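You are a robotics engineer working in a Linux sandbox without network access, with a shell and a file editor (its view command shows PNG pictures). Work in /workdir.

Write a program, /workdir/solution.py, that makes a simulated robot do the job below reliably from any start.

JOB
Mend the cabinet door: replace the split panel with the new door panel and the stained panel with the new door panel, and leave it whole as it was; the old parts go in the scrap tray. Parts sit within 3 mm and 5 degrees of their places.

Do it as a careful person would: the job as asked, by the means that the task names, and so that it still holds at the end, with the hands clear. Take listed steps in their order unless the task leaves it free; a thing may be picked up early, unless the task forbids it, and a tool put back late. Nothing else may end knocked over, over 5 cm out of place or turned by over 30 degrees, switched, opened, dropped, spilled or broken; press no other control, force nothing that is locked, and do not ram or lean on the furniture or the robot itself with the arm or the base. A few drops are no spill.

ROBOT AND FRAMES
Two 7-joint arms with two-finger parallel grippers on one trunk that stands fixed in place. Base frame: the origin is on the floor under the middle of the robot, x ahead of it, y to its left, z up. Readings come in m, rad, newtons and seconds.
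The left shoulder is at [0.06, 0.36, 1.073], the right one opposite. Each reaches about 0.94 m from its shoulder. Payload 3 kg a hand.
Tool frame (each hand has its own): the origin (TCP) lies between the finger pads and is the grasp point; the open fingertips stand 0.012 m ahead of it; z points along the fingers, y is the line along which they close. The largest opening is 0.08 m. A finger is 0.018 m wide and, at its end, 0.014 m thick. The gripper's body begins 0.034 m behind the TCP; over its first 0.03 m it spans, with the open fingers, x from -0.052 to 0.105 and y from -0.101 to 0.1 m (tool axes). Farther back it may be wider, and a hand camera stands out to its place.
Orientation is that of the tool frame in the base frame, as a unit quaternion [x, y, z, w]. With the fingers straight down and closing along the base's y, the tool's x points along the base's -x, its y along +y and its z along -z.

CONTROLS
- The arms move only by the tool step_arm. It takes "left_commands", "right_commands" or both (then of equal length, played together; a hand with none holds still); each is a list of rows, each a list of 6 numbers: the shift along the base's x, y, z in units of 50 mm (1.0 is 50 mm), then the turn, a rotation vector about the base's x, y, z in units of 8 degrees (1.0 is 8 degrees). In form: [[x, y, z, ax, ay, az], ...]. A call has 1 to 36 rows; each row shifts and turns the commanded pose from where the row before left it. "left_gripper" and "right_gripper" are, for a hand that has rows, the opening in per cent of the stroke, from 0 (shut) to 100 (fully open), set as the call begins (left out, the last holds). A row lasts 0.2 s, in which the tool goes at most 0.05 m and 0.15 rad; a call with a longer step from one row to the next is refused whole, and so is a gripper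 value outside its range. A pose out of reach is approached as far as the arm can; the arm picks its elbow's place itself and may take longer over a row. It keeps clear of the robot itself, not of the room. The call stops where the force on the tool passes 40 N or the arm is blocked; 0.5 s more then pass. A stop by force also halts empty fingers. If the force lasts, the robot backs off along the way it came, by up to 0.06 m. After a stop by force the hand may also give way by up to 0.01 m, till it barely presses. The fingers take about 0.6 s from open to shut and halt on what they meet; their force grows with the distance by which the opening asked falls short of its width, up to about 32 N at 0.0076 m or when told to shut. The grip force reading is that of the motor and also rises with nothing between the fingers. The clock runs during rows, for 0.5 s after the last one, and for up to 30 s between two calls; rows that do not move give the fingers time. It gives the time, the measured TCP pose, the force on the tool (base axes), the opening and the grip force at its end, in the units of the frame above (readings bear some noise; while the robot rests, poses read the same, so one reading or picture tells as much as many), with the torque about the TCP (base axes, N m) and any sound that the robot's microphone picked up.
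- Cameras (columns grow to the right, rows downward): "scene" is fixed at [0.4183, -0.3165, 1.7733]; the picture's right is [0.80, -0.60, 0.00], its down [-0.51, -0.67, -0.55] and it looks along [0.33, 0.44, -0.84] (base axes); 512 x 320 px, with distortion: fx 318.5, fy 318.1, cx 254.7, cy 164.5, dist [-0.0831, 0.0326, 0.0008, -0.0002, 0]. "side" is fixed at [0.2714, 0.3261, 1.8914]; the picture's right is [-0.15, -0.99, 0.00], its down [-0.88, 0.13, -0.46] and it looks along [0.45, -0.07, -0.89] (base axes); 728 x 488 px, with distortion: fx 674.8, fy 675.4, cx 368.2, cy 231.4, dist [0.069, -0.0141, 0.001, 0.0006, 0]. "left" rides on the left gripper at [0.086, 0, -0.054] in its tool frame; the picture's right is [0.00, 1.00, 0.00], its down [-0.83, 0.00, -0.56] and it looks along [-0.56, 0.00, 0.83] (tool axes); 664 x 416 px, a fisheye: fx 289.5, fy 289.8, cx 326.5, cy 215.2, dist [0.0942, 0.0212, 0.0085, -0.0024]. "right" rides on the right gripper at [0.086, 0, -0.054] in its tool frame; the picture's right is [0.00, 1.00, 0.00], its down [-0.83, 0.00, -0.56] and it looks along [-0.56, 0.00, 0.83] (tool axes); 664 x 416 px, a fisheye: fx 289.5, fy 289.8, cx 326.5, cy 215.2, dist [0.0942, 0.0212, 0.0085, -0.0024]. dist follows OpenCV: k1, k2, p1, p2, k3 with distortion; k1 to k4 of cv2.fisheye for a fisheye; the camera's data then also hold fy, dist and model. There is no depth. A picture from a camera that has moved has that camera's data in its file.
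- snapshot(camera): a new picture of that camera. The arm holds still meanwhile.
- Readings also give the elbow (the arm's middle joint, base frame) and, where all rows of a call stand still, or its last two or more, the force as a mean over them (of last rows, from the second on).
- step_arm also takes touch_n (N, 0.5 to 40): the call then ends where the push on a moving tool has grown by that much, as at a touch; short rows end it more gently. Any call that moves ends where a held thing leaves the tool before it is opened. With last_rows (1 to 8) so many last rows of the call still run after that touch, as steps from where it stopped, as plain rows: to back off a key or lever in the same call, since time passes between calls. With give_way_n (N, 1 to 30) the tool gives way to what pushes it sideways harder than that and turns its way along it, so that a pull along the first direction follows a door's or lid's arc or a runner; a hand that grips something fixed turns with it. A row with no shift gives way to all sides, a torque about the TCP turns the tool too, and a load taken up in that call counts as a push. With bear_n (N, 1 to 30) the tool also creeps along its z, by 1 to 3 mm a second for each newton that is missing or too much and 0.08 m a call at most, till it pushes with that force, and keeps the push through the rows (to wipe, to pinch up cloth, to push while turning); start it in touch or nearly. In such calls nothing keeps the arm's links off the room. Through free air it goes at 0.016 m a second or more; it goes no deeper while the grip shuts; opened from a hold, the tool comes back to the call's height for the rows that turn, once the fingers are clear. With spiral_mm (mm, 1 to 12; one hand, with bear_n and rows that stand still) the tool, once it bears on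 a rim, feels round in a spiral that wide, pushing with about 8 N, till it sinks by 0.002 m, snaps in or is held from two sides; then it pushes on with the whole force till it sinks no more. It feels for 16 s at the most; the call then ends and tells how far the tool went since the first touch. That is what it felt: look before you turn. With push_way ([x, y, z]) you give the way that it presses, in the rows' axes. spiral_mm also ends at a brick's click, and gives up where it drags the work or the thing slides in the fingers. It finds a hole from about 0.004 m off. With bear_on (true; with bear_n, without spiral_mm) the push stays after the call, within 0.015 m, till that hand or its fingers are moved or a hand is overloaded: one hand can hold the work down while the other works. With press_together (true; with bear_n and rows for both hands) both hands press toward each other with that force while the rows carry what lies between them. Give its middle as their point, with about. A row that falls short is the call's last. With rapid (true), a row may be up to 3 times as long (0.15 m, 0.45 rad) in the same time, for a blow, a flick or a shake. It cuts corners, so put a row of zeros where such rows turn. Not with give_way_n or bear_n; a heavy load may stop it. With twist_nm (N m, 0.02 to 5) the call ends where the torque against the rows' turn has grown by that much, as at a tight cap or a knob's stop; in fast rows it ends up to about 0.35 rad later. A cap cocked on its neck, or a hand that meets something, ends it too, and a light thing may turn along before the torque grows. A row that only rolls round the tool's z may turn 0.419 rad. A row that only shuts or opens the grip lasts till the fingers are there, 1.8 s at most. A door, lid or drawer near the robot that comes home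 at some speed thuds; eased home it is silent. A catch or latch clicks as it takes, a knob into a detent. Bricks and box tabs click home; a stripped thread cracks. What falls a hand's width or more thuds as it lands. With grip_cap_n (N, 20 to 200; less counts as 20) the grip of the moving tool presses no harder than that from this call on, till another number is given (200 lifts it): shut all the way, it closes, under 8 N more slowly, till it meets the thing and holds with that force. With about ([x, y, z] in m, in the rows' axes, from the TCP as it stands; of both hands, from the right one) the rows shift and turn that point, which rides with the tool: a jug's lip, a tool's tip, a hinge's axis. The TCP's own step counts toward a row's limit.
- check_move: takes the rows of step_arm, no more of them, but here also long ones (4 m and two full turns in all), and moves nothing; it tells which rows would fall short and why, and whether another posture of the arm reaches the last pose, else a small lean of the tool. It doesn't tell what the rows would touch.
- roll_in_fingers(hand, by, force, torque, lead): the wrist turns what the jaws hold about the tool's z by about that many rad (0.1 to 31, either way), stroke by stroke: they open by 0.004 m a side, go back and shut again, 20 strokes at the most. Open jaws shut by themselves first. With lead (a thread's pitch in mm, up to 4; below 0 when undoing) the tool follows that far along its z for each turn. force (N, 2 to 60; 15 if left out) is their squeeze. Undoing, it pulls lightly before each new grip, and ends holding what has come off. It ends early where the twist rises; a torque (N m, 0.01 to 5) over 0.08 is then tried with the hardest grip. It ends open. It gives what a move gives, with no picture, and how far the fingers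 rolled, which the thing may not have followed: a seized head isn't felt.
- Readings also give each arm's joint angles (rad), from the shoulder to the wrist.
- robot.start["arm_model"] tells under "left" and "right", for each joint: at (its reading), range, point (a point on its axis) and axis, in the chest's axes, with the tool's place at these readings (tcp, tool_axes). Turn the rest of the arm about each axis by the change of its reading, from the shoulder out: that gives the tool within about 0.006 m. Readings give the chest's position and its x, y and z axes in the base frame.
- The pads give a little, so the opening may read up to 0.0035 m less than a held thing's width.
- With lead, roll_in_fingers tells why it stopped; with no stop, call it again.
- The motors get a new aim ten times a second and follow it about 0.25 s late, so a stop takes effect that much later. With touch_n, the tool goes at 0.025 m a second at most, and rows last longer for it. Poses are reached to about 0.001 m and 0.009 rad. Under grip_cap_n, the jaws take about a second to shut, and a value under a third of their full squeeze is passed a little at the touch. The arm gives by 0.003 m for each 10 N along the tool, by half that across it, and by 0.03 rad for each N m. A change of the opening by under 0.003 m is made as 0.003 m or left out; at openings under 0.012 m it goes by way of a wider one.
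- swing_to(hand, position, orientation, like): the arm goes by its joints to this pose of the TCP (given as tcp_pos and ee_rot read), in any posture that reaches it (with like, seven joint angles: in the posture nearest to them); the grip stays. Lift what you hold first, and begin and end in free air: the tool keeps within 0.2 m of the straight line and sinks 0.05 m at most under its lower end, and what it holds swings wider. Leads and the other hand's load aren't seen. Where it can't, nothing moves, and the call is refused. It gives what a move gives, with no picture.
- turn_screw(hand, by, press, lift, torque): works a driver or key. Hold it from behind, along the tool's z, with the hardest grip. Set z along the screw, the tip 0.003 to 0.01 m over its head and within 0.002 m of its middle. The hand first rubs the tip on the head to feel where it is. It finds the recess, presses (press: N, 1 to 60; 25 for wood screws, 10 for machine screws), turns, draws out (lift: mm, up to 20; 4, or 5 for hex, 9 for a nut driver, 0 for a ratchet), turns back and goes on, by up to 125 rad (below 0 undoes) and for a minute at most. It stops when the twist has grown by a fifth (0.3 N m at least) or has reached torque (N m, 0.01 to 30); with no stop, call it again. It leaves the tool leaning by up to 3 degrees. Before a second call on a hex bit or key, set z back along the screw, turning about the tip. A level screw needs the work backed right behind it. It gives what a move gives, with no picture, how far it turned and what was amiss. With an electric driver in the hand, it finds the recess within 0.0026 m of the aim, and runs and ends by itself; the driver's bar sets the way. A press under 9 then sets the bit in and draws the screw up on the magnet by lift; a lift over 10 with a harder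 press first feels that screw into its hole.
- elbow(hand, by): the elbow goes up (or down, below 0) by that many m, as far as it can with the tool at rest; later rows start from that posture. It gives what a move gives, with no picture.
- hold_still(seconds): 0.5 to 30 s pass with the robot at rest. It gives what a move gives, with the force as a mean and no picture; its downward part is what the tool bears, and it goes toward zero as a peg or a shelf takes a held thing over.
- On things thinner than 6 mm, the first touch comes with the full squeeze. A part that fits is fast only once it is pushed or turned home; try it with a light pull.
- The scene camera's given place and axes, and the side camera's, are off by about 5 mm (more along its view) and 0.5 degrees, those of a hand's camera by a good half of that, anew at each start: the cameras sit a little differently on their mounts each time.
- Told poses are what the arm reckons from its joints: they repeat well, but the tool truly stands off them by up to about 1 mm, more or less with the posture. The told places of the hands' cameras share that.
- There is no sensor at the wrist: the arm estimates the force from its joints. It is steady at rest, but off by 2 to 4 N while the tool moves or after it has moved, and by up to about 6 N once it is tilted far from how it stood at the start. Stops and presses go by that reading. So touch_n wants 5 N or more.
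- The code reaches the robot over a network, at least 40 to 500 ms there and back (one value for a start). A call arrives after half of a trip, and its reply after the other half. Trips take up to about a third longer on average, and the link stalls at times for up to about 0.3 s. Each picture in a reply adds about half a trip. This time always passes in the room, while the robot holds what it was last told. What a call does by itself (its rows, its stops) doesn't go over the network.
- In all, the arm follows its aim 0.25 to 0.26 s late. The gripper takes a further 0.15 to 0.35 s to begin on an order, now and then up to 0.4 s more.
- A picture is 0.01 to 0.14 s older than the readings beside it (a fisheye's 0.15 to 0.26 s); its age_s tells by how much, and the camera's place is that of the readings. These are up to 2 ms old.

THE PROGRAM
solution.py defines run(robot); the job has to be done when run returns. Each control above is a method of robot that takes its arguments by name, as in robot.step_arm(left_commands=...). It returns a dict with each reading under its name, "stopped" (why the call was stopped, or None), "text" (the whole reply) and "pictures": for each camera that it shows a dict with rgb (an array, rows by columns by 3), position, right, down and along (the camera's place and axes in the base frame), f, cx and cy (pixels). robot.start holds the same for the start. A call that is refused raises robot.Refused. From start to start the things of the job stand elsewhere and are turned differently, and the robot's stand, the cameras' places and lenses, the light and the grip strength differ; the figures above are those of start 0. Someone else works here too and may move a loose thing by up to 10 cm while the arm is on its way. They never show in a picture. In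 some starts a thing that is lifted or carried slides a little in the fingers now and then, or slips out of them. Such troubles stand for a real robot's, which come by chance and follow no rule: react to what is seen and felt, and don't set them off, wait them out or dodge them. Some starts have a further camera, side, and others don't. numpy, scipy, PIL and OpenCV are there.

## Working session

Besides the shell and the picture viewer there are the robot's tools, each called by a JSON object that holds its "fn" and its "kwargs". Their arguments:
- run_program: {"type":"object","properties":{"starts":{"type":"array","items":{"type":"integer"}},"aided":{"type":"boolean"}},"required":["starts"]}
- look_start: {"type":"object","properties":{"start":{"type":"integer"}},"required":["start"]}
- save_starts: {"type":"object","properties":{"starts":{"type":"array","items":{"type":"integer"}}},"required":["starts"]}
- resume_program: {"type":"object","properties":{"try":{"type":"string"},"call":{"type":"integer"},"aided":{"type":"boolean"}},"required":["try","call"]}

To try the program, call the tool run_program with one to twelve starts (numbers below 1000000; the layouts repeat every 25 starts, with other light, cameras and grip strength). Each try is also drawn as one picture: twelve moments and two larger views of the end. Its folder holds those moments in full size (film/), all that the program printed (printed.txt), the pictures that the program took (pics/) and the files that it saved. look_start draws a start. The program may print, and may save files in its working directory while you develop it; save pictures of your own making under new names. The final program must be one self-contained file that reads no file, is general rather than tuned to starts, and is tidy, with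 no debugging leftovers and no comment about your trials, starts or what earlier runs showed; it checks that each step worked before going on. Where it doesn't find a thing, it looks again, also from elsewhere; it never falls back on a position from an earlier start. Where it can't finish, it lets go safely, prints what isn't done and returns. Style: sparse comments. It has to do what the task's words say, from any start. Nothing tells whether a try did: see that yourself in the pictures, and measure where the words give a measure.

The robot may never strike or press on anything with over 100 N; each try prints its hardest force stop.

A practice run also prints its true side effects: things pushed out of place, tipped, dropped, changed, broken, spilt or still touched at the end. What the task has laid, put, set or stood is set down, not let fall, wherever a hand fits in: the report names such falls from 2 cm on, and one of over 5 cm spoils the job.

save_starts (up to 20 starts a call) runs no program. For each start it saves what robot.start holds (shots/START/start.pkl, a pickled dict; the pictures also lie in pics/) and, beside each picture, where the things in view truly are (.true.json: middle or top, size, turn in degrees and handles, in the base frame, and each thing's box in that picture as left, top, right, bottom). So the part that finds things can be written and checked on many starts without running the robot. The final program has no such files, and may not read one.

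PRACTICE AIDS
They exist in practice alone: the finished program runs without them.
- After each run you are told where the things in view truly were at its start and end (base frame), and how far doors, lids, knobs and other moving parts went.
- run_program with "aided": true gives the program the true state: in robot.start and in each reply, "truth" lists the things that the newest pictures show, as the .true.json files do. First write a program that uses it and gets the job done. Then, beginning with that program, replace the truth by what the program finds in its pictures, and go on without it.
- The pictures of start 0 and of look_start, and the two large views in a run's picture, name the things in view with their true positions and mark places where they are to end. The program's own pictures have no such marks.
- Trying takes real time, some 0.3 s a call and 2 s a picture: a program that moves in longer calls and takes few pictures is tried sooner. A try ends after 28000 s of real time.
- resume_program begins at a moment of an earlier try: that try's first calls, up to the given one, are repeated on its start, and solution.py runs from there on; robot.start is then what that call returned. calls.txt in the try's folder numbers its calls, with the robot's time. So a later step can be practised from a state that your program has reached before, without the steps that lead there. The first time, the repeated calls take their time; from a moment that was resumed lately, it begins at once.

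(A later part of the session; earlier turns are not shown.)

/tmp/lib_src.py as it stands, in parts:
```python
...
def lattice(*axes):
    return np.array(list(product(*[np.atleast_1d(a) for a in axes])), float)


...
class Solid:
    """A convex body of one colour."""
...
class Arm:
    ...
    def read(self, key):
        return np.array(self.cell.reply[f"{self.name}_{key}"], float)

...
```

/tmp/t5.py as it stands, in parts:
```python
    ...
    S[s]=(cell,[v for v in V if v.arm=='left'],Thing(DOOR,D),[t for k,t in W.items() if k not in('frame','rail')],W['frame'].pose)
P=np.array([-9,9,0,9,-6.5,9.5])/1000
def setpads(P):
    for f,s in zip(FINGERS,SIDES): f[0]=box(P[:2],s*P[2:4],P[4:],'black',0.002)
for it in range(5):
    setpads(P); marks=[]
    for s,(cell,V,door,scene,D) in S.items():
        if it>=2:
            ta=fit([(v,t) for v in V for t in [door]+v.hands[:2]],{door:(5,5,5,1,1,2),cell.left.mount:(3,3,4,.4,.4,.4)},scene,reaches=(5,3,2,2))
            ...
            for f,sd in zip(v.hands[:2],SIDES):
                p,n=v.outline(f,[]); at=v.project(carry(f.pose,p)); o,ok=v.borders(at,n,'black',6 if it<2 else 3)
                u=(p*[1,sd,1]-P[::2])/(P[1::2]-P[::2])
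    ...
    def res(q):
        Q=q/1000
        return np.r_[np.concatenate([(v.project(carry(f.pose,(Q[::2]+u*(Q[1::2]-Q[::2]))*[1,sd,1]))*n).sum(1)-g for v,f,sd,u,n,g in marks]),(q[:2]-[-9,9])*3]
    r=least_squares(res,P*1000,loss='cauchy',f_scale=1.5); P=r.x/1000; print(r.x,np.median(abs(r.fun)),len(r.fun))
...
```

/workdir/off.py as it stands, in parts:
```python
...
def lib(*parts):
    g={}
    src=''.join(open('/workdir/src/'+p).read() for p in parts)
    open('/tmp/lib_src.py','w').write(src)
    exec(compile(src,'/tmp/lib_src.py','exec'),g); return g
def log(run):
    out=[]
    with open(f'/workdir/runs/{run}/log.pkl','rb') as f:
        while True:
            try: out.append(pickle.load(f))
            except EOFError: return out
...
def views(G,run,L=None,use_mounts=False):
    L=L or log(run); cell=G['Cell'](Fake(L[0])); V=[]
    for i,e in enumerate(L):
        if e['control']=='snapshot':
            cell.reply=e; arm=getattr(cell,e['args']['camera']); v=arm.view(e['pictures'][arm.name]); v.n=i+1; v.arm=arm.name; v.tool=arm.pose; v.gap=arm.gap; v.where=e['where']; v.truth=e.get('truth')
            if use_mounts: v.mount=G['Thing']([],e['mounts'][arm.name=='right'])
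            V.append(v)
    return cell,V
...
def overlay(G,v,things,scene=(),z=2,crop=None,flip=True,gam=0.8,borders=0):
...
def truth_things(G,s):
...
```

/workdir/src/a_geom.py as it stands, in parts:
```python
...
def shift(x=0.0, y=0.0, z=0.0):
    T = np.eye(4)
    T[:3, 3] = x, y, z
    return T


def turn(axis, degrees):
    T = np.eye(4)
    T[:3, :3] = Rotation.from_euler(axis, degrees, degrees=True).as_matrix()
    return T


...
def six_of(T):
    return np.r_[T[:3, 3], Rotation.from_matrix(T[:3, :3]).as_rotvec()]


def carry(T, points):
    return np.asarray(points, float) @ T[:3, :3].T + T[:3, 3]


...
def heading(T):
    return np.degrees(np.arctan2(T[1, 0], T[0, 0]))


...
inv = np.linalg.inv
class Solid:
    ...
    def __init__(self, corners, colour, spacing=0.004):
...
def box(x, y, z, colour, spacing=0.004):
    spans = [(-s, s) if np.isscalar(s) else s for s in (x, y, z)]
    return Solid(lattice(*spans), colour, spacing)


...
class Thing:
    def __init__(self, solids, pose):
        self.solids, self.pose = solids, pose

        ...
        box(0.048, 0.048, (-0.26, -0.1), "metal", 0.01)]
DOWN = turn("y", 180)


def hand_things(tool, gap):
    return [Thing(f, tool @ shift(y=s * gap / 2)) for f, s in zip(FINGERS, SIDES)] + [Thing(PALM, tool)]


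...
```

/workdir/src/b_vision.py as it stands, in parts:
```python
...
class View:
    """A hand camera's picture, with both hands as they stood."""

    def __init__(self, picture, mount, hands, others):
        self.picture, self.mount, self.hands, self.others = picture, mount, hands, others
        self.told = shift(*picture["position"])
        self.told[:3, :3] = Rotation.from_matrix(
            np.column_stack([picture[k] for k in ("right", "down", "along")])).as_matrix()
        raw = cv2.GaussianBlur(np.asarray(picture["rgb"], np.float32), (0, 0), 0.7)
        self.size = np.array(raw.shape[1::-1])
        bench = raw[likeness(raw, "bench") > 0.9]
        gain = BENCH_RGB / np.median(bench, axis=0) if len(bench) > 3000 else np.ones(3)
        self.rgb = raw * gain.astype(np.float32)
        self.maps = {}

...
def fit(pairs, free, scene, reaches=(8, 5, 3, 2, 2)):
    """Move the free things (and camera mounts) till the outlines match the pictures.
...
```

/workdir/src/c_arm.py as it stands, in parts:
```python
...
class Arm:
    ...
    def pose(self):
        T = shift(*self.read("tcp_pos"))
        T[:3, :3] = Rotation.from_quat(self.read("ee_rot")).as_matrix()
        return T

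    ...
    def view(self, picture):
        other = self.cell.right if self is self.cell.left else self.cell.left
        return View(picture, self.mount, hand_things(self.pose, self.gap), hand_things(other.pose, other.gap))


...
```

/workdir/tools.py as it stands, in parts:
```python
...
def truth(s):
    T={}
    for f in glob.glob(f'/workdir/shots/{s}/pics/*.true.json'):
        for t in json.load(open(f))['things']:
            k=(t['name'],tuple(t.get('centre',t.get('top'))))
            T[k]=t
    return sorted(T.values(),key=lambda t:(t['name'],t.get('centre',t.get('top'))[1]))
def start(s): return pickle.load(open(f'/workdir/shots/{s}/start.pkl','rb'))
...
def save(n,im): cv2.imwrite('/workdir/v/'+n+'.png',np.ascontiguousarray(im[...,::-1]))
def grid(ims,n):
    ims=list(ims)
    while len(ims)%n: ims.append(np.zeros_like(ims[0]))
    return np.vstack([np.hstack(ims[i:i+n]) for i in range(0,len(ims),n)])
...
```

View /workdir/v/a.png

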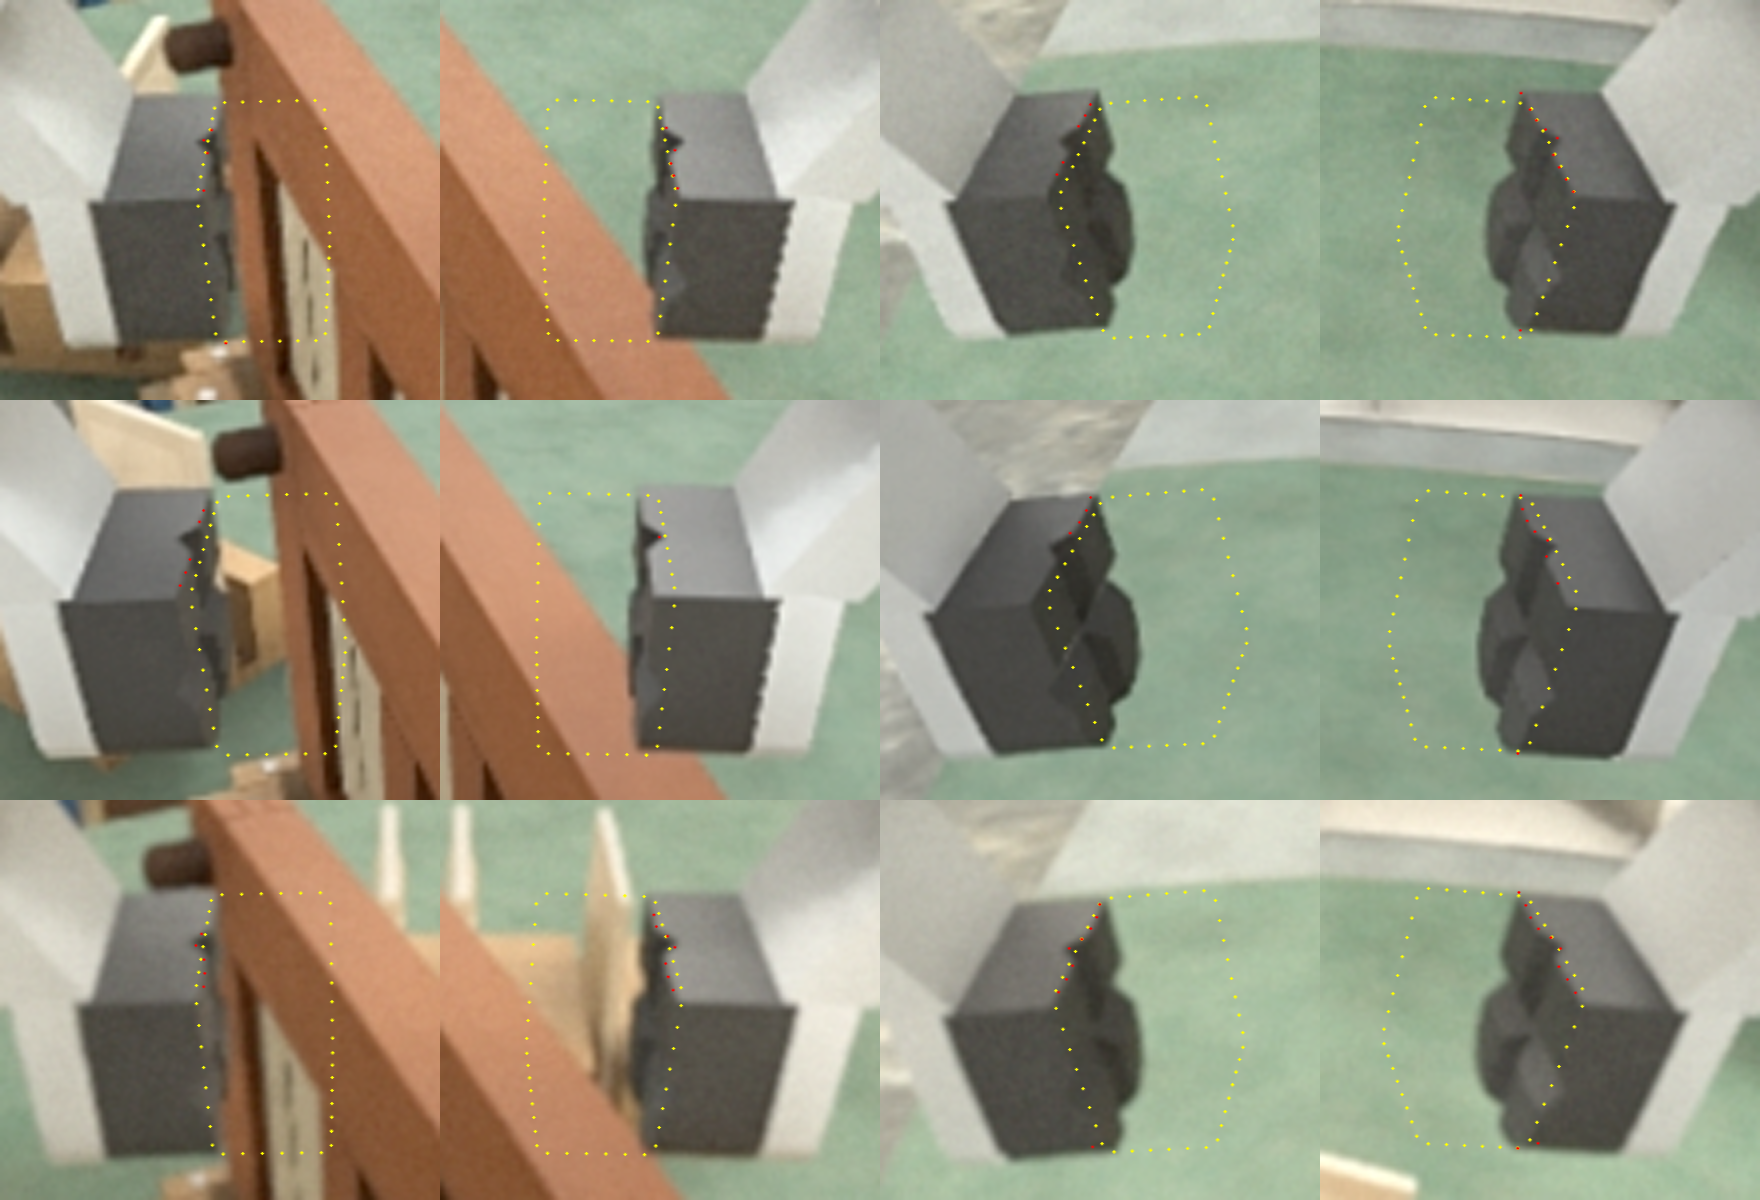

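```bash
cd /workdir && python3 - <<'E'
s=open('/tmp/t5.py').read()
s=s.replace("f[0]=box(P[:2],s*P[2:4],P[4:],'black',0.002)","f[0]=box(P[:2],s*P[2:4],P[4:],'black',0.002); f[1]=box(P[:2],(s*P[3],s*0.0145),P[4:],'metal'); f[2]=Solid(np.r_[lattice(P[:2], (s * P[3], s * 0.0145), P[4]),lattice((-0.0125, 0.0125), (s * 0.02, s * 0.03), -0.034)], 'metal')")
s=s.replace("P=np.array([-9,9,0,9,-6.5,9.5])","P=np.array([-8,8,0,10,-5.3,11.3])").replace("(q[:2]-[-9,9])*3]","(q[:2]-[-8,8])*10]")
open('/tmp/t5.py','w').write(s)
E
python3 /tmp/t5.py
```

```text
[-9.31  7.93  0.18  9.6  -4.26 10.95] 1.45037653060524 3758
[-9.57  8.02  0.19  9.57 -4.16 10.91] 1.4681384820887615 3844
[-9.02  8.64  0.03  9.27 -4.4  10.52] 0.9120518317859023 3635
[-8.71  9.03 -0.06  9.1  -4.5  10.31] 0.9065358892569009 3670
4 [ 0.44  0.63 -0.52  0.04 -0.23  0.08] [ 0.17 -1.   -4.94 -0.23  0.44  0.19] [0.98 0.57 0.64 0.89 0.23 0.11 0.97 0.52 0.52 0.97 0.52 0.75 0.97 0.59 0.68 0.98 0.61 0.52]
19 [-0.91 -0.38 -1.61 -0.06  0.24  0.09] [-0.38  0.11  3.93  0.09  0.18 -0.13] [0.91 0.8  0.8  0.93 0.3  0.45 0.93 0.55 0.5  0.97 0.66 0.73 0.97 0.61 0.59 0.98 0.64 0.48]
8 [ 0.31  1.14 -0.94  0.07 -0.17  0.16] [ 2.75 -1.32  0.57  0.05  0.16 -0.21] [0.96 0.48 0.59 0.86 0.16 0.2  0.95 0.61 0.7  0.97 0.64 0.39 0.97 0.5  0.77 0.99 0.3  0.52]
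22 [ 1.3  -0.08 -0.94 -0.06 -0.26  0.25] [ 3.89 -0.25  2.78  0.21  0.58  0.09] [0.83 0.59 0.68 0.79 0.66 0.3  0.97 0.41 0.45 0.95 0.39 0.48 0.96 0.57 0.57 0.94 0.45 0.27]
9 [-0.15  0.33 -0.93  0.03 -0.11 -0.08] [-4.82  0.96  3.    0.09 -0.03 -0.3 ] [0.98 0.55 0.59 0.92 0.41 0.39 0.98 0.73 0.57 0.98 0.61 0.52 0.97 0.48 0.59 0.97 0.66 0.59]
13 [-0.14  0.27 -0.64  0.14 -0.02  0.15] [ 0.31 -1.63 -5.05 -0.19  0.07 -0.05] [0.98 0.55 0.59 0.92 0.3  0.45 0.96 0.41 0.7  0.98 0.64 0.48 0.96 0.59 0.61 0.98 0.75 0.66]
17 [ 0.3   0.85 -1.67  0.15 -0.25  0.05] [-0.11 -1.02  1.35 -0.19  0.17  0.27] [0.77 0.48 0.64 0.82 0.32 0.41 0.96 0.61 0.61 0.98 0.59 0.68 0.85 0.61 0.59 0.97 0.61 0.55]
0 [ 0.17 -0.43 -0.59 -0.05 -0.14  0.01] [-0.36 -3.27  7.    0.05 -0.04 -0.25] [0.95 0.73 0.7  0.9  0.34 0.48 0.96 0.48 0.57 0.97 0.55 0.52 0.96 0.45 0.55 0.97 0.73 0.77]
[-8.56  9.28 -0.08  8.99 -4.52 10.18] 0.8952335624171184 3664
```

View /workdir/v/a.png

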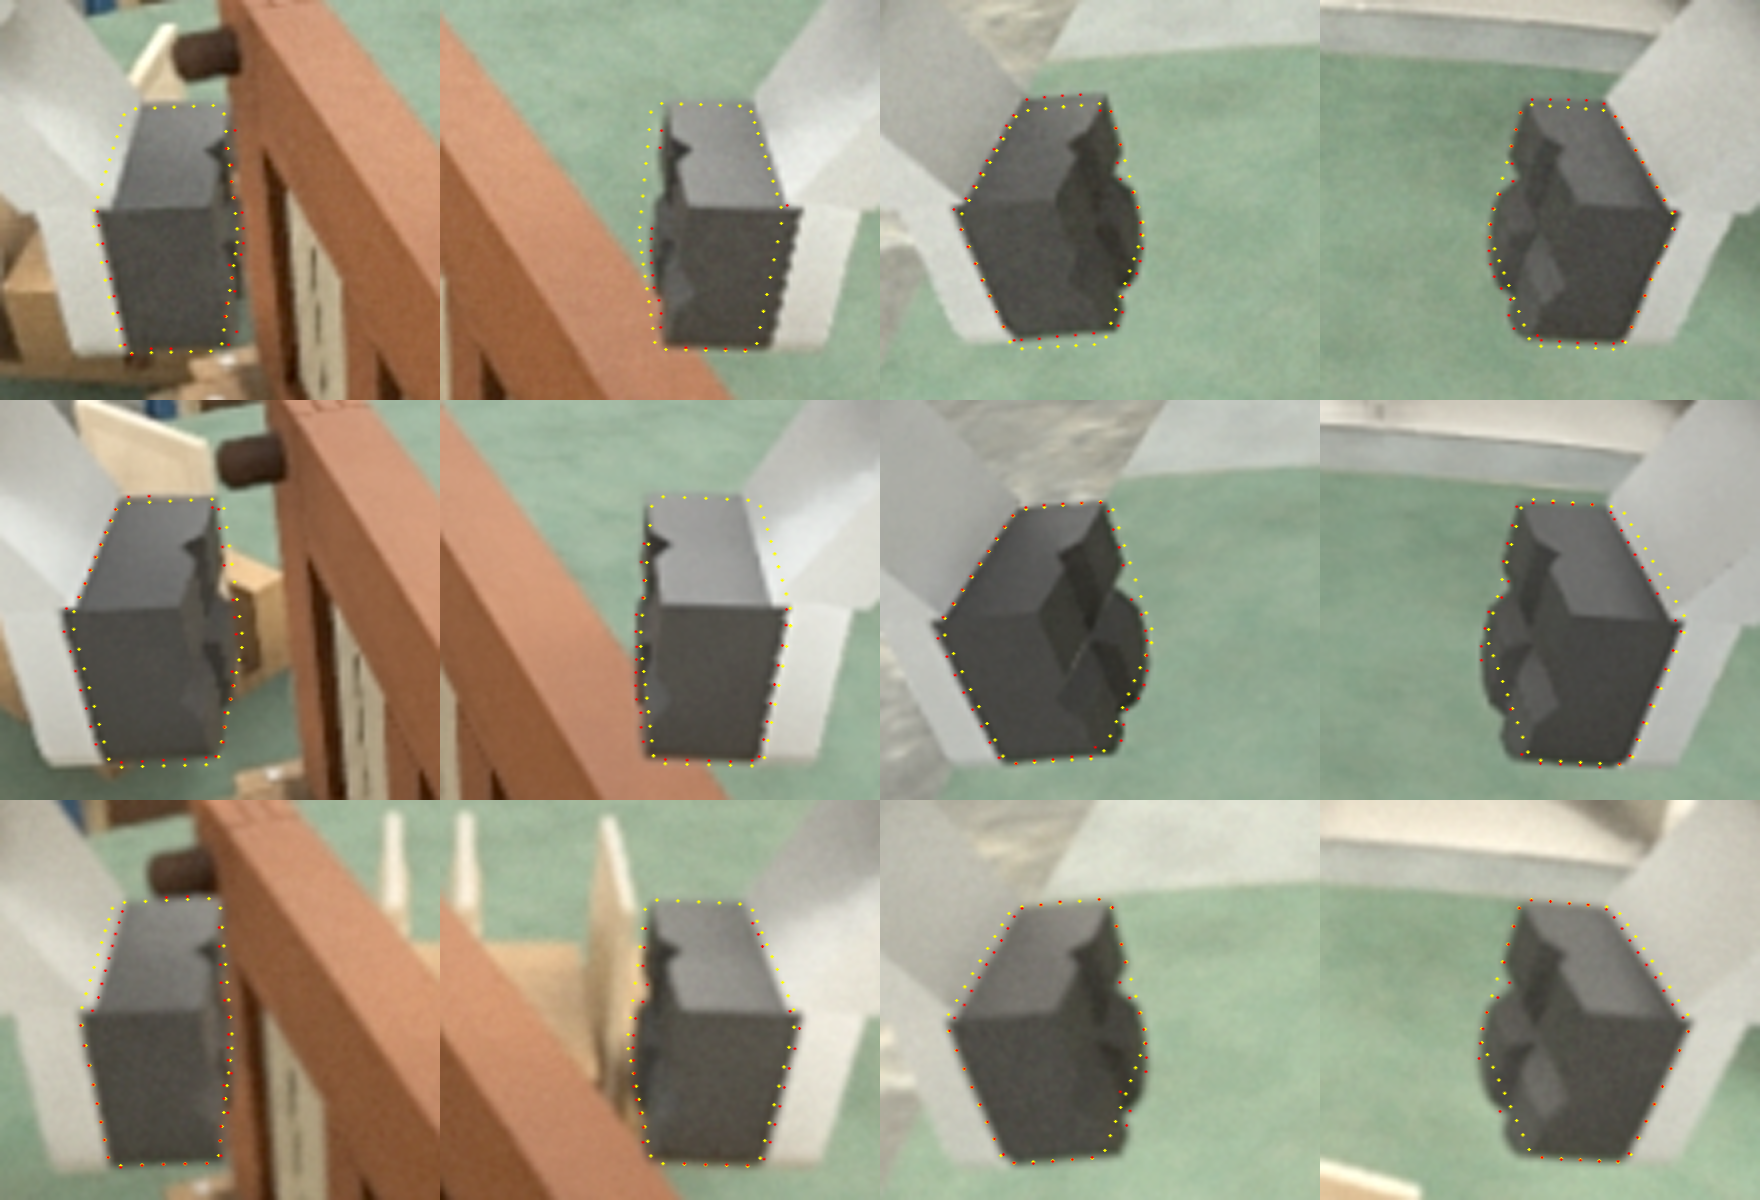

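```bash
cd /workdir && cat > /tmp/t6.py <<'E'
import sys; sys.path.insert(0,'/workdir')
from off import *
np.set_printoptions(precision=2,suppress=True,linewidth=200)
G=lib('a_geom.py','b_vision.py','c_arm.py'); globals().update({k:v for k,v in G.items() if not k.startswith('__')})
def mm(T): s=six_of(T); return np.r_[s[:3]*1000,np.degrees(s[3:])]
A=[]
for s in (4,9,22,0):
    cell,V=views(G,'010_start%d'%s)
    for v in V:
        T=inv(v.tool)@v.told; A.append(np.r_[T[:3,3]*1000,T[:3,2]*1000,T[:3,0]*1000])
        if s in(4,9): print(s,v.arm,A[-1],v.gap)
A=np.array(A); print(A.mean(0),A.std(0))
E
python3 /tmp/t6.py
```

```text
4 right [  86.74   -0.45  -54.22 -565.04    0.55  825.06   -1.28 1000.     -1.55] 0.0801
4 left [  86.01    0.51  -53.93 -564.15   -0.86  825.67   -0.52 1000.      0.68] 0.0801
4 left [  86.53   -0.74  -54.1  -562.83    0.65  826.58    0.95 1000.     -0.14] 0.0299
4 left [  85.63    0.44  -54.1  -563.25   -0.49  826.28   -1.69 1000.     -0.56] 0.0801
4 left [  86.53    0.4   -54.06 -563.19    1.12  826.33   -0.73 1000.     -1.85] 0.0303
4 left [  85.91    0.35  -54.13 -563.92    1.21  825.83   -1.99  999.99   -2.82] 0.0801
4 left [  86.83    0.21  -54.13 -562.09    1.15  827.08   -0.63 1000.     -1.81] 0.0801
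4 right [  86.24   -0.79  -54.09 -564.28   -1.42  825.58   -0.91 1000.      1.09] 0.0801
9 right [  85.75    0.43  -54.25 -562.11   -0.63  827.06   -1.08 1000.      0.03] 0.08
9 left [  86.6     0.1   -54.1  -562.43   -0.19  826.84   -1.24 1000.     -0.61] 0.08
9 left [  86.15    0.54  -54.1  -563.37   -1.25  826.2    -2.4  1000.     -0.13] 0.0304
9 left [  86.73   -0.08  -54.22 -564.24   -0.69  825.61   -1.62 1000.     -0.27] 0.08
9 left [  86.44   -0.46  -53.98 -563.38    0.58  826.2    -0.33 1000.     -0.93] 0.0298
9 left [  86.41    0.38  -53.93 -562.06   -0.19  827.1    -2.39 1000.     -1.4 ] 0.08
9 left [  86.64   -0.1   -55.05 -558.48   -1.01  829.52   -2.98 1000.     -0.79] 0.08
9 right [  86.7    -0.81  -53.81 -563.34    0.22  826.22   -0.08 1000.     -0.32] 0.08
[  86.26   -0.08  -54.11 -562.81   -0.01  826.58   -0.92 1000.     -0.62] [0.38 0.41 0.3  1.21 1.14 0.82 1.12 0.   1.09]
```

```bash
cd /workdir && cat > /tmp/t7.py <<'E'
import sys; sys.path.insert(0,'/workdir')
from off import *
np.set_printoptions(precision=2,suppress=True,linewidth=200)
G=lib('a_geom.py','b_vision.py','c_arm.py'); globals().update({k:v for k,v in G.items() if not k.startswith('__')})
def mm(T): s=six_of(T); return np.r_[s[:3]*1000,np.degrees(s[3:])]
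for s in (0,4,9): 
    st=tools.start(s); c=st['pictures']['left']; print(st['left_tcp_pos'],st['left_ee_rot'],c['position'],c['along'],c['right'])
a=np.degrees(np.arctan2(0.5628,0.8266)); print(a)
CAM=shift(0.0862,0,-0.0541)@turn('y',-a)@turn('z',90)
A=[];B=[];C=[]
for s in (4,19,8,22,9,13,17,0):
    cell,V=views(G,'010_start%d'%s); D=truth_things(G,s)['frame'].pose
    cmd=[shift(0.42, -0.2, 1.12) @ turn('z', 20) @ turn('y', -20) @ DOWN,D @ shift(-0.13, 0, 0.2) @ DOWN,D @ shift(-0.05, -0.08, 0.17) @ turn('z', 70) @ DOWN,D @ shift(-0.11, 0, 0.14) @ turn('y', -30) @ DOWN,D @ shift(-0.05, 0.08, 0.17) @ turn('z', -70) @ DOWN,D @ shift(-0.03, 0.3, 0.17) @ DOWN,D @ shift(0, 0, 0.17) @ turn('z', -90) @ DOWN,D @ shift(-0.19, -0.11, 0.24) @ turn('z', 22) @ turn('y', -42) @ DOWN]
    for v,c in zip(V,cmd):
        if v.arm=='left':
            a_=mm(inv(c)@v.tool); b_=mm(inv(c)@v.told@inv(CAM)); A.append(a_);B.append(b_)
            if s in (4,9): print(s,a_,b_)
        C.append(mm(inv(v.tool)@v.told@inv(CAM)))
print('tcp',np.mean(A,0),np.std(A,0)); print('cam',np.mean(B,0),np.std(B,0)); print(np.mean(C,0),np.std(C,0))
E
python3 /tmp/t7.py
```

```text
[0.4917, 0.4377, 1.0758] [0.0, 1.0, 0.0, 0.0] [0.41 0.44 1.13] [ 0.56 -0.   -0.83] [ 0.  1. -0.]
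[0.4278, 0.4328, 1.154] [0.0, 1.0, 0.0, 0.0] [0.34 0.43 1.21] [ 0.56  0.   -0.83] [-0.  1.  0.]
[0.4218, 0.3698, 1.1112] [0.0, 1.0, 0.0, 0.0] [0.34 0.37 1.17] [ 0.56 -0.   -0.83] [0. 1. 0.]
34.24943607386116
4 [ 0.4  -0.1   0.1  -0.11  0.11  0.  ] [ 0.12  0.33  0.13 -0.08  0.02  0.03]
4 [-0.42 -0.27  1.2  -0.09 -0.07  0.11] [-0.09 -0.92  1.2  -0.1  -0.07  0.06]
4 [ 0.92  0.1   0.39  0.11  0.09 -0.03] [0.32 0.42 0.35 0.08 0.06 0.07]
4 [-0.35  0.09  0.8   0.16  0.03  0.05] [-0.05  0.52  0.8   0.05  0.    0.09]
4 [ 0.2  -0.3   0.7   0.34  0.11 -0.11] [-0.17  0.03  0.55  0.18  0.04 -0.  ]
4 [-0.2  -1.    0.9   0.24  0.24 -0.16] [ 0.48 -0.74  0.94  0.14  0.29 -0.13]
9 [ 0.2  0.5 -0.5  0.   0.   0. ] [ 0.62  0.53 -0.46 -0.04  0.03  0.07]
9 [-0.1  -0.28 -0.4  -0.    0.   -0.05] [-0.19  0.05 -0.46 -0.01 -0.04  0.09]
9 [ 0.31 -1.    0.74  0.33  0.34 -0.09] [ 0.75 -1.21  0.47  0.32  0.24  0.  ]
9 [-0.62  0.52  0.1   0.1   0.35  0.21] [-0.41  0.08  0.16  0.05  0.31  0.23]
9 [-0.   -0.9  -0.4   0.23  0.11 -0.  ] [ 0.26 -0.65 -0.15  0.15  0.17  0.14]
9 [-1.1  -0.4   0.5   0.   -0.16  0.  ] [-0.37 -0.71  0.01 -0.05  0.14  0.17]
tcp [-0.09 -0.24  0.27  0.1   0.04  0.05] [0.47 0.46 0.46 0.16 0.13 0.13]
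cam [ 0.09 -0.27  0.36  0.07  0.06  0.08] [0.48 0.52 0.43 0.15 0.12 0.11]
[ 0.1  -0.09  0.1  -0.03  0.02  0.04] [0.35 0.39 0.31 0.07 0.09 0.07]
```

```bash
cd /workdir
cat > /tmp/t8.py <<'E'
import sys; sys.path.insert(0,'/workdir')
from off import *
np.set_printoptions(precision=3,suppress=True,linewidth=200)
G=lib('a_geom.py','b_vision.py','c_arm.py'); globals().update({k:v for k,v in G.items() if not k.startswith('__')})
print({t['name'] for s in range(25) for t in tools.truth(s)})
m=tools.start(0)['arm_model']['left']; 
print(m if not isinstance(m,dict) else {k:v for k,v in m.items()})
S=np.array([0.06,0.36,1.073])
def ext(T):
    q=carry(inv(T),S)+[0,0,0.2104]
    return np.hypot(np.hypot(q[0],q[1])-0.088,q[2])
for s in range(25):
    W=truth_things(G,s); out=[]
    for k in ('n0','n1'):
        P=W[k].pose
        out.append([max(ext(shift(z=h)@P@shift(0,dy,0.0425)@turn('x',ti)@turn('z',-90)@DOWN) for h in (0,0.05)) for dy,ti in ((0,0),(0,15),(0,25),(0,-15))])
    Y=W['tray'].pose
    tr=[ext(Y@shift(0.078,dy,0.006)@turn('y',-ti)@shift(z=0.09)@turn('z',90)@DOWN) for dy,ti in ((0.05,25),(-0.045,25),(0.05,35))]
    tr+=[ext(Y@shift(dx,-0.096,0.006)@turn('x',-ti)@shift(z=0.09)@DOWN) for dx,ti in ((-0.03,25),)]
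    print(s,'yc',W['frame'].pose[1,3],'stand',W['stand'].pose[:2,3],round(heading(W['stand'].pose)),np.array(out[1]),'tray',Y[:2,3],round(heading(Y)),np.array(tr))
E
python3 /tmp/t8.py
```

```text
{'walnut peg', 'scrap tray inside', 'panelled door frame', 'door rail', 'scrap tray', 'panel stand', 'split panel', 'leaflet', 'door panel', 'stained panel'}
{'at': [-0.20228, -0.33109, 0.02251, 2.41327, 0.0089, 1.05837, -0.185], 'range': [[-2.86234, 2.86234], [-1.72788, 1.72788], [-2.86234, 2.86234], [0.10472, 3.03687], [-2.86234, 2.86234], [-0.57596, 3.12414], [-3.64774, 2.07694]], 'point': [[0.06, 0.36, 0.0], [0.06, 0.36, 0.0], [-0.0406, 0.3394, 0.2988], [0.0362, 0.3532, 0.3257], [0.4051, 0.4216, 0.2096], [0.4051, 0.4216, 0.2096], [0.4917, 0.4378, 0.1027]], 'axis': [[0.0, 0.0, -1.0], [-0.2009, 0.9796, 0.0], [0.3184, 0.0653, -0.9457], [-0.1799, 0.9837, 0.0073], [-0.8571, -0.1604, 0.4895], [-0.1842, 0.9829, -0.0004], [-0.0009, 0.0002, 1.0]], 'slides': [False, False, False, False, False, False, False], 'tcp': [0.4918, 0.4377, 0.0027], 'tool_axes': [[-1.0, -0.0003, -0.0009], [-0.0003, 1.0, -0.0002], [0.0009, -0.0002, -1.0]]}
0 yc 0.29 stand [0.736 0.612] -18 [0.658 0.628 0.612 0.694] tray [ 0.727 -0.075] -12 [0.659 0.693 0.629 0.674]
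1 yc 0.29 stand [0.752 0.611] -15 [0.674 0.646 0.631 0.706] tray [ 0.72  -0.099] -18 [0.669 0.697 0.639 0.682]
2 yc 0.29 stand [0.717 0.565] -15 [0.627 0.601 0.588 0.657] tray [ 0.702 -0.037] -17 [0.622 0.647 0.593 0.634]
3 yc 0.29 stand [0.713 0.598] 21 [0.638 0.641 0.645 0.639] tray [ 0.712 -0.067] -27 [0.653 0.664 0.623 0.661]
4 yc 0.24 stand [0.657 0.523] -29 [0.554 0.52  0.503 0.594] tray [ 0.745 -0.09 ] 8 [0.671 0.735 0.646 0.696]
5 yc 0.29 stand [0.668 0.56 ] 12 [0.583 0.579 0.58  0.591] tray [ 0.789 -0.047] 15 [0.686 0.753 0.662 0.712]
6 yc 0.29 stand [0.672 0.589] 29 [0.596 0.606 0.614 0.59 ] tray [ 0.692 -0.076] 17 [0.618 0.694 0.598 0.647]
7 yc 0.29 stand [0.676 0.619] 19 [0.612 0.61  0.612 0.617] tray [ 0.723 -0.094] -13 [0.666 0.701 0.636 0.681]
8 yc 0.24 stand [0.82  0.547] -21 [0.72  0.692 0.678 0.753] tray [ 0.732 -0.105] 13 [0.668 0.739 0.645 0.695]
9 yc 0.24 stand [0.648 0.558] 30 [0.563 0.575 0.586 0.555] tray [ 0.792 -0.088] 8 [0.71  0.772 0.684 0.735]
10 yc 0.24 stand [0.733 0.514] -22 [0.628 0.6   0.586 0.661] tray [ 0.711 -0.131] -3 [0.67  0.724 0.643 0.692]
11 yc 0.29 stand [0.726 0.591] -18 [0.642 0.612 0.597 0.676] tray [ 0.699 -0.091] -23 [0.651 0.671 0.621 0.662]
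12 yc 0.29 stand [0.738 0.584] -22 [0.65  0.619 0.602 0.687] tray [ 0.739 -0.066] 10 [0.653 0.718 0.629 0.679]
13 yc 0.29 stand [0.688 0.569] 2 [0.604 0.591 0.586 0.621] tray [ 0.666 -0.094] -1 [0.612 0.668 0.585 0.634]
14 yc 0.29 stand [0.706 0.635] -24 [0.635 0.599 0.581 0.677] tray [ 0.682 -0.075] -9 [0.619 0.661 0.59  0.636]
15 yc 0.29 stand [0.73  0.559] 10 [0.642 0.638 0.638 0.65 ] tray [ 0.76  -0.095] -8 [0.694 0.735 0.665 0.711]
16 yc 0.29 stand [0.637 0.589] -2 [0.561 0.543 0.534 0.585] tray [ 0.725 -0.094] 24 [0.655 0.737 0.638 0.687]
17 yc 0.29 stand [0.705 0.587] -37 [0.614 0.573 0.551 0.661] tray [ 0.697 -0.032] 1 [0.604 0.656 0.577 0.625]
18 yc 0.29 stand [0.797 0.566] 6 [0.708 0.701 0.699 0.719] tray [ 0.742 -0.087] -25 [0.687 0.701 0.657 0.696]
19 yc 0.34 stand [0.707 0.655] -19 [0.646 0.612 0.594 0.685] tray [ 0.676 -0.033] -9 [0.592 0.631 0.564 0.608]
20 yc 0.29 stand [0.774 0.579] 28 [0.689 0.701 0.71  0.681] tray [ 0.686 -0.044] 12 [0.597 0.665 0.573 0.623]
21 yc 0.29 stand [0.64  0.597] 2 [0.568 0.552 0.545 0.588] tray [ 0.69  -0.057] -3 [0.613 0.662 0.585 0.632]
22 yc 0.29 stand [0.822 0.534] -21 [0.719 0.692 0.678 0.751] tray [ 0.799 -0.072] -2 [0.713 0.759 0.685 0.732]
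23 yc 0.24 stand [0.752 0.504] 11 [0.649 0.65  0.654 0.652] tray [ 0.684 -0.081] -6 [0.622 0.669 0.594 0.641]
24 yc 0.24 stand [0.82  0.512] -21 [0.713 0.687 0.673 0.743] tray [ 0.681 -0.128] 0 [0.643 0.703 0.617 0.666]
```

```bash
cd /workdir && cat > /tmp/t9.py <<'E'
import sys; sys.path.insert(0,'/workdir')
from off import *
for s in range(25):
    T=tools.truth(s); g=lambda n:[t for t in T if t['name']==n]
    l=g('leaflet'); print(s,[(t['centre'],t['size'],t['yaw']) for t in l],g('scrap tray inside')[0]['top'],g('scrap tray inside')[0]['yaw'])
print(l)
E
python3 /tmp/t9.py; grep -n "check_move" -A6 runs/00*/printed.txt | head -40
```

```text
0 [] [0.727, -0.075, 0.746] -102.0
1 [] [0.72, -0.099, 0.746] -108.0
2 [([0.958, -0.017, 0.873], [0.42, 0.193, 0.265], -90.0)] [0.702, -0.037, 0.746] -107.0
3 [] [0.712, -0.067, 0.746] -117.0
4 [] [0.745, -0.09, 0.746] -82.0
5 [] [0.789, -0.047, 0.746] -75.0
6 [] [0.692, -0.076, 0.746] -73.0
7 [] [0.723, -0.094, 0.746] -103.0
8 [] [0.732, -0.105, 0.746] -77.0
9 [] [0.792, -0.088, 0.746] -82.0
10 [] [0.711, -0.131, 0.746] -93.0
11 [] [0.699, -0.091, 0.746] -113.0
12 [] [0.739, -0.066, 0.746] -80.0
13 [([0.973, 0.035, 0.873], [0.42, 0.193, 0.265], -78.0)] [0.666, -0.094, 0.746] -91.0
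14 [] [0.682, -0.075, 0.746] -99.0
15 [] [0.76, -0.095, 0.746] -98.0
16 [] [0.725, -0.094, 0.746] -66.0
17 [] [0.697, -0.032, 0.746] -89.0
18 [] [0.742, -0.087, 0.746] -115.0
19 [] [0.676, -0.033, 0.746] -99.0
20 [] [0.686, -0.044, 0.746] -78.0
21 [] [0.69, -0.057, 0.746] -93.0
22 [] [0.799, -0.072, 0.746] -92.0
23 [] [0.684, -0.081, 0.746] -96.0
24 [] [0.681, -0.128, 0.746] -90.0
[]
```

```bash
cd /workdir && python3 - <<'E'
p='src/b_vision.py'; s=open(p).read()
s=s.replace('''    def __init__(self, picture, mount, hands, others):
        self.picture, self.mount, self.hands, self.others = picture, mount, hands, others
''','''    def __init__(self, picture, mount, gap, others):
        self.picture, self.mount, self.others = picture, mount, others
''')
s=s.replace('''        raw = cv2.Gauss''','''        self.tool = self.told @ inv(CAMERA)
        self.hands = hand_things(self.tool, gap)
        raw = cv2.Gauss''')
open(p,'w').write(s)
p='src/c_arm.py'; s=open(p).read()
s=s.replace("View(picture, self.mount, hand_things(self.pose, self.gap), hand","View(picture, self.mount, self.gap, hand")
open(p,'w').write(s)
p='src/a_geom.py'; s=open(p).read()
s=s.replace('DOWN = turn("y", 180)\n','DOWN = turn("y", 180)\nCAMERA = shift(0.0862, 0, -0.0541) @ turn("y", -34.25) @ turn("z", 90)\n')
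open(p,'w').write(s)
s=open('off.py').read().replace("v.tool=arm.pose; ","v.tcp=arm.pose; "); open('off.py','w').write(s)
s=open('/tmp/t5.py').read().replace("P=np.array([-8,8,0,10,-5.3,11.3])","P=np.array([-9,9,0,9,-4.5,10.2])").replace("(q[:2]-[-8,8])*10]","(q[:2]-[-9,9])*10]").replace("range(5)","range(6)").replace("it==4","it==5").replace("if it>=2:","if it>=0:").replace("6 if it<2 else 3","3")
open('/tmp/t5.py','w').write(s)
E
python3 /tmp/t5.py; cat > /tmp/t10.py <<'E'
import sys; sys.path.insert(0,'/workdir')
from off import *
G=lib('a_geom.py','b_vision.py','c_arm.py')
ims=[]
for s in (19,8,22,9,17,0):
    cell,V=views(G,'010_start%d'%s); ims.append(V[6].picture['rgb'][::-1,::-1])
save('b',grid(ims,3))
E
python3 /tmp/t10.py
```

```text
[-9.08  9.25  0.04  8.93 -4.35 10.04] 0.5436753709297761 3702
[-9.03  9.42  0.04  8.87 -4.34  9.95] 0.4771826915987276 3787
[-9.01  9.49  0.04  8.85 -4.31  9.94] 0.4500534368706326 3773
[-9.    9.55  0.06  8.85 -4.28  9.95] 0.42845768105974 3759
[-9.    9.58  0.08  8.85 -4.25  9.98] 0.41577382897116877 3753
4 [ 0.49  0.63 -1.01 -0.01 -0.17  0.06] [ 0.61 -1.17 -4.43 -0.21  0.36  0.16] [0.98 0.8  0.76 0.84 0.61 0.39 0.97 0.74 0.7  0.97 0.63 0.74 0.98 0.78 0.76 0.97 0.8  0.76]
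19 [-0.84 -0.4  -1.76 -0.08  0.18  0.11] [-0.37 -0.48  4.08 -0.02  0.18 -0.14] [0.91 0.78 0.78 0.94 0.59 0.43 0.91 0.78 0.67 0.98 0.61 0.59 0.97 0.8  0.78 0.99 0.78 0.78]
8 [ 0.35  1.12 -1.53  0.07 -0.22  0.14] [ 2.75 -1.72  1.11  0.05  0.16 -0.19] [0.98 0.8  0.78 0.86 0.41 0.48 0.96 0.8  0.63 0.97 0.63 0.61 0.96 0.8  0.78 0.99 0.78 0.76]
22 [ 1.22 -0.03 -0.92  0.03 -0.34  0.26] [ 3.32 -0.11  2.82  0.25  0.69  0.17] [0.83 0.76 0.78 0.86 0.7  0.54 0.97 0.67 0.67 0.96 0.54 0.7  0.88 0.76 0.78 0.95 0.76 0.76]
9 [-0.11  0.36 -1.11  0.06 -0.21 -0.04] [-5.16  0.64  3.2   0.05  0.04 -0.26] [0.98 0.74 0.78 0.91 0.7  0.5  0.98 0.8  0.5  0.98 0.72 0.65 0.98 0.78 0.76 0.97 0.72 0.74]
13 [-0.17  0.3  -1.14  0.18 -0.11  0.19] [-0.16 -2.15 -4.55 -0.22  0.16 -0.02] [0.99 0.78 0.74 0.89 0.61 0.35 0.96 0.74 0.72 0.98 0.63 0.63 0.88 0.78 0.76 0.98 0.76 0.76]
17 [ 0.42  0.82 -2.    0.13 -0.36  0.06] [-0.09 -1.39  1.71 -0.23  0.15  0.25] [0.75 0.76 0.8  0.82 0.48 0.41 0.95 0.74 0.54 0.98 0.61 0.65 0.9  0.76 0.78 0.98 0.76 0.74]
0 [ 0.13 -0.43 -0.9  -0.04 -0.17  0.05] [-0.78 -3.4   7.32  0.07  0.04 -0.25] [0.96 0.76 0.74 0.89 0.57 0.48 0.94 0.7  0.59 0.96 0.8  0.65 0.98 0.78 0.78 0.94 0.76 0.78]
[-8.98  9.6   0.08  8.85 -4.22 10.01] 0.41859634339471086 3755
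```

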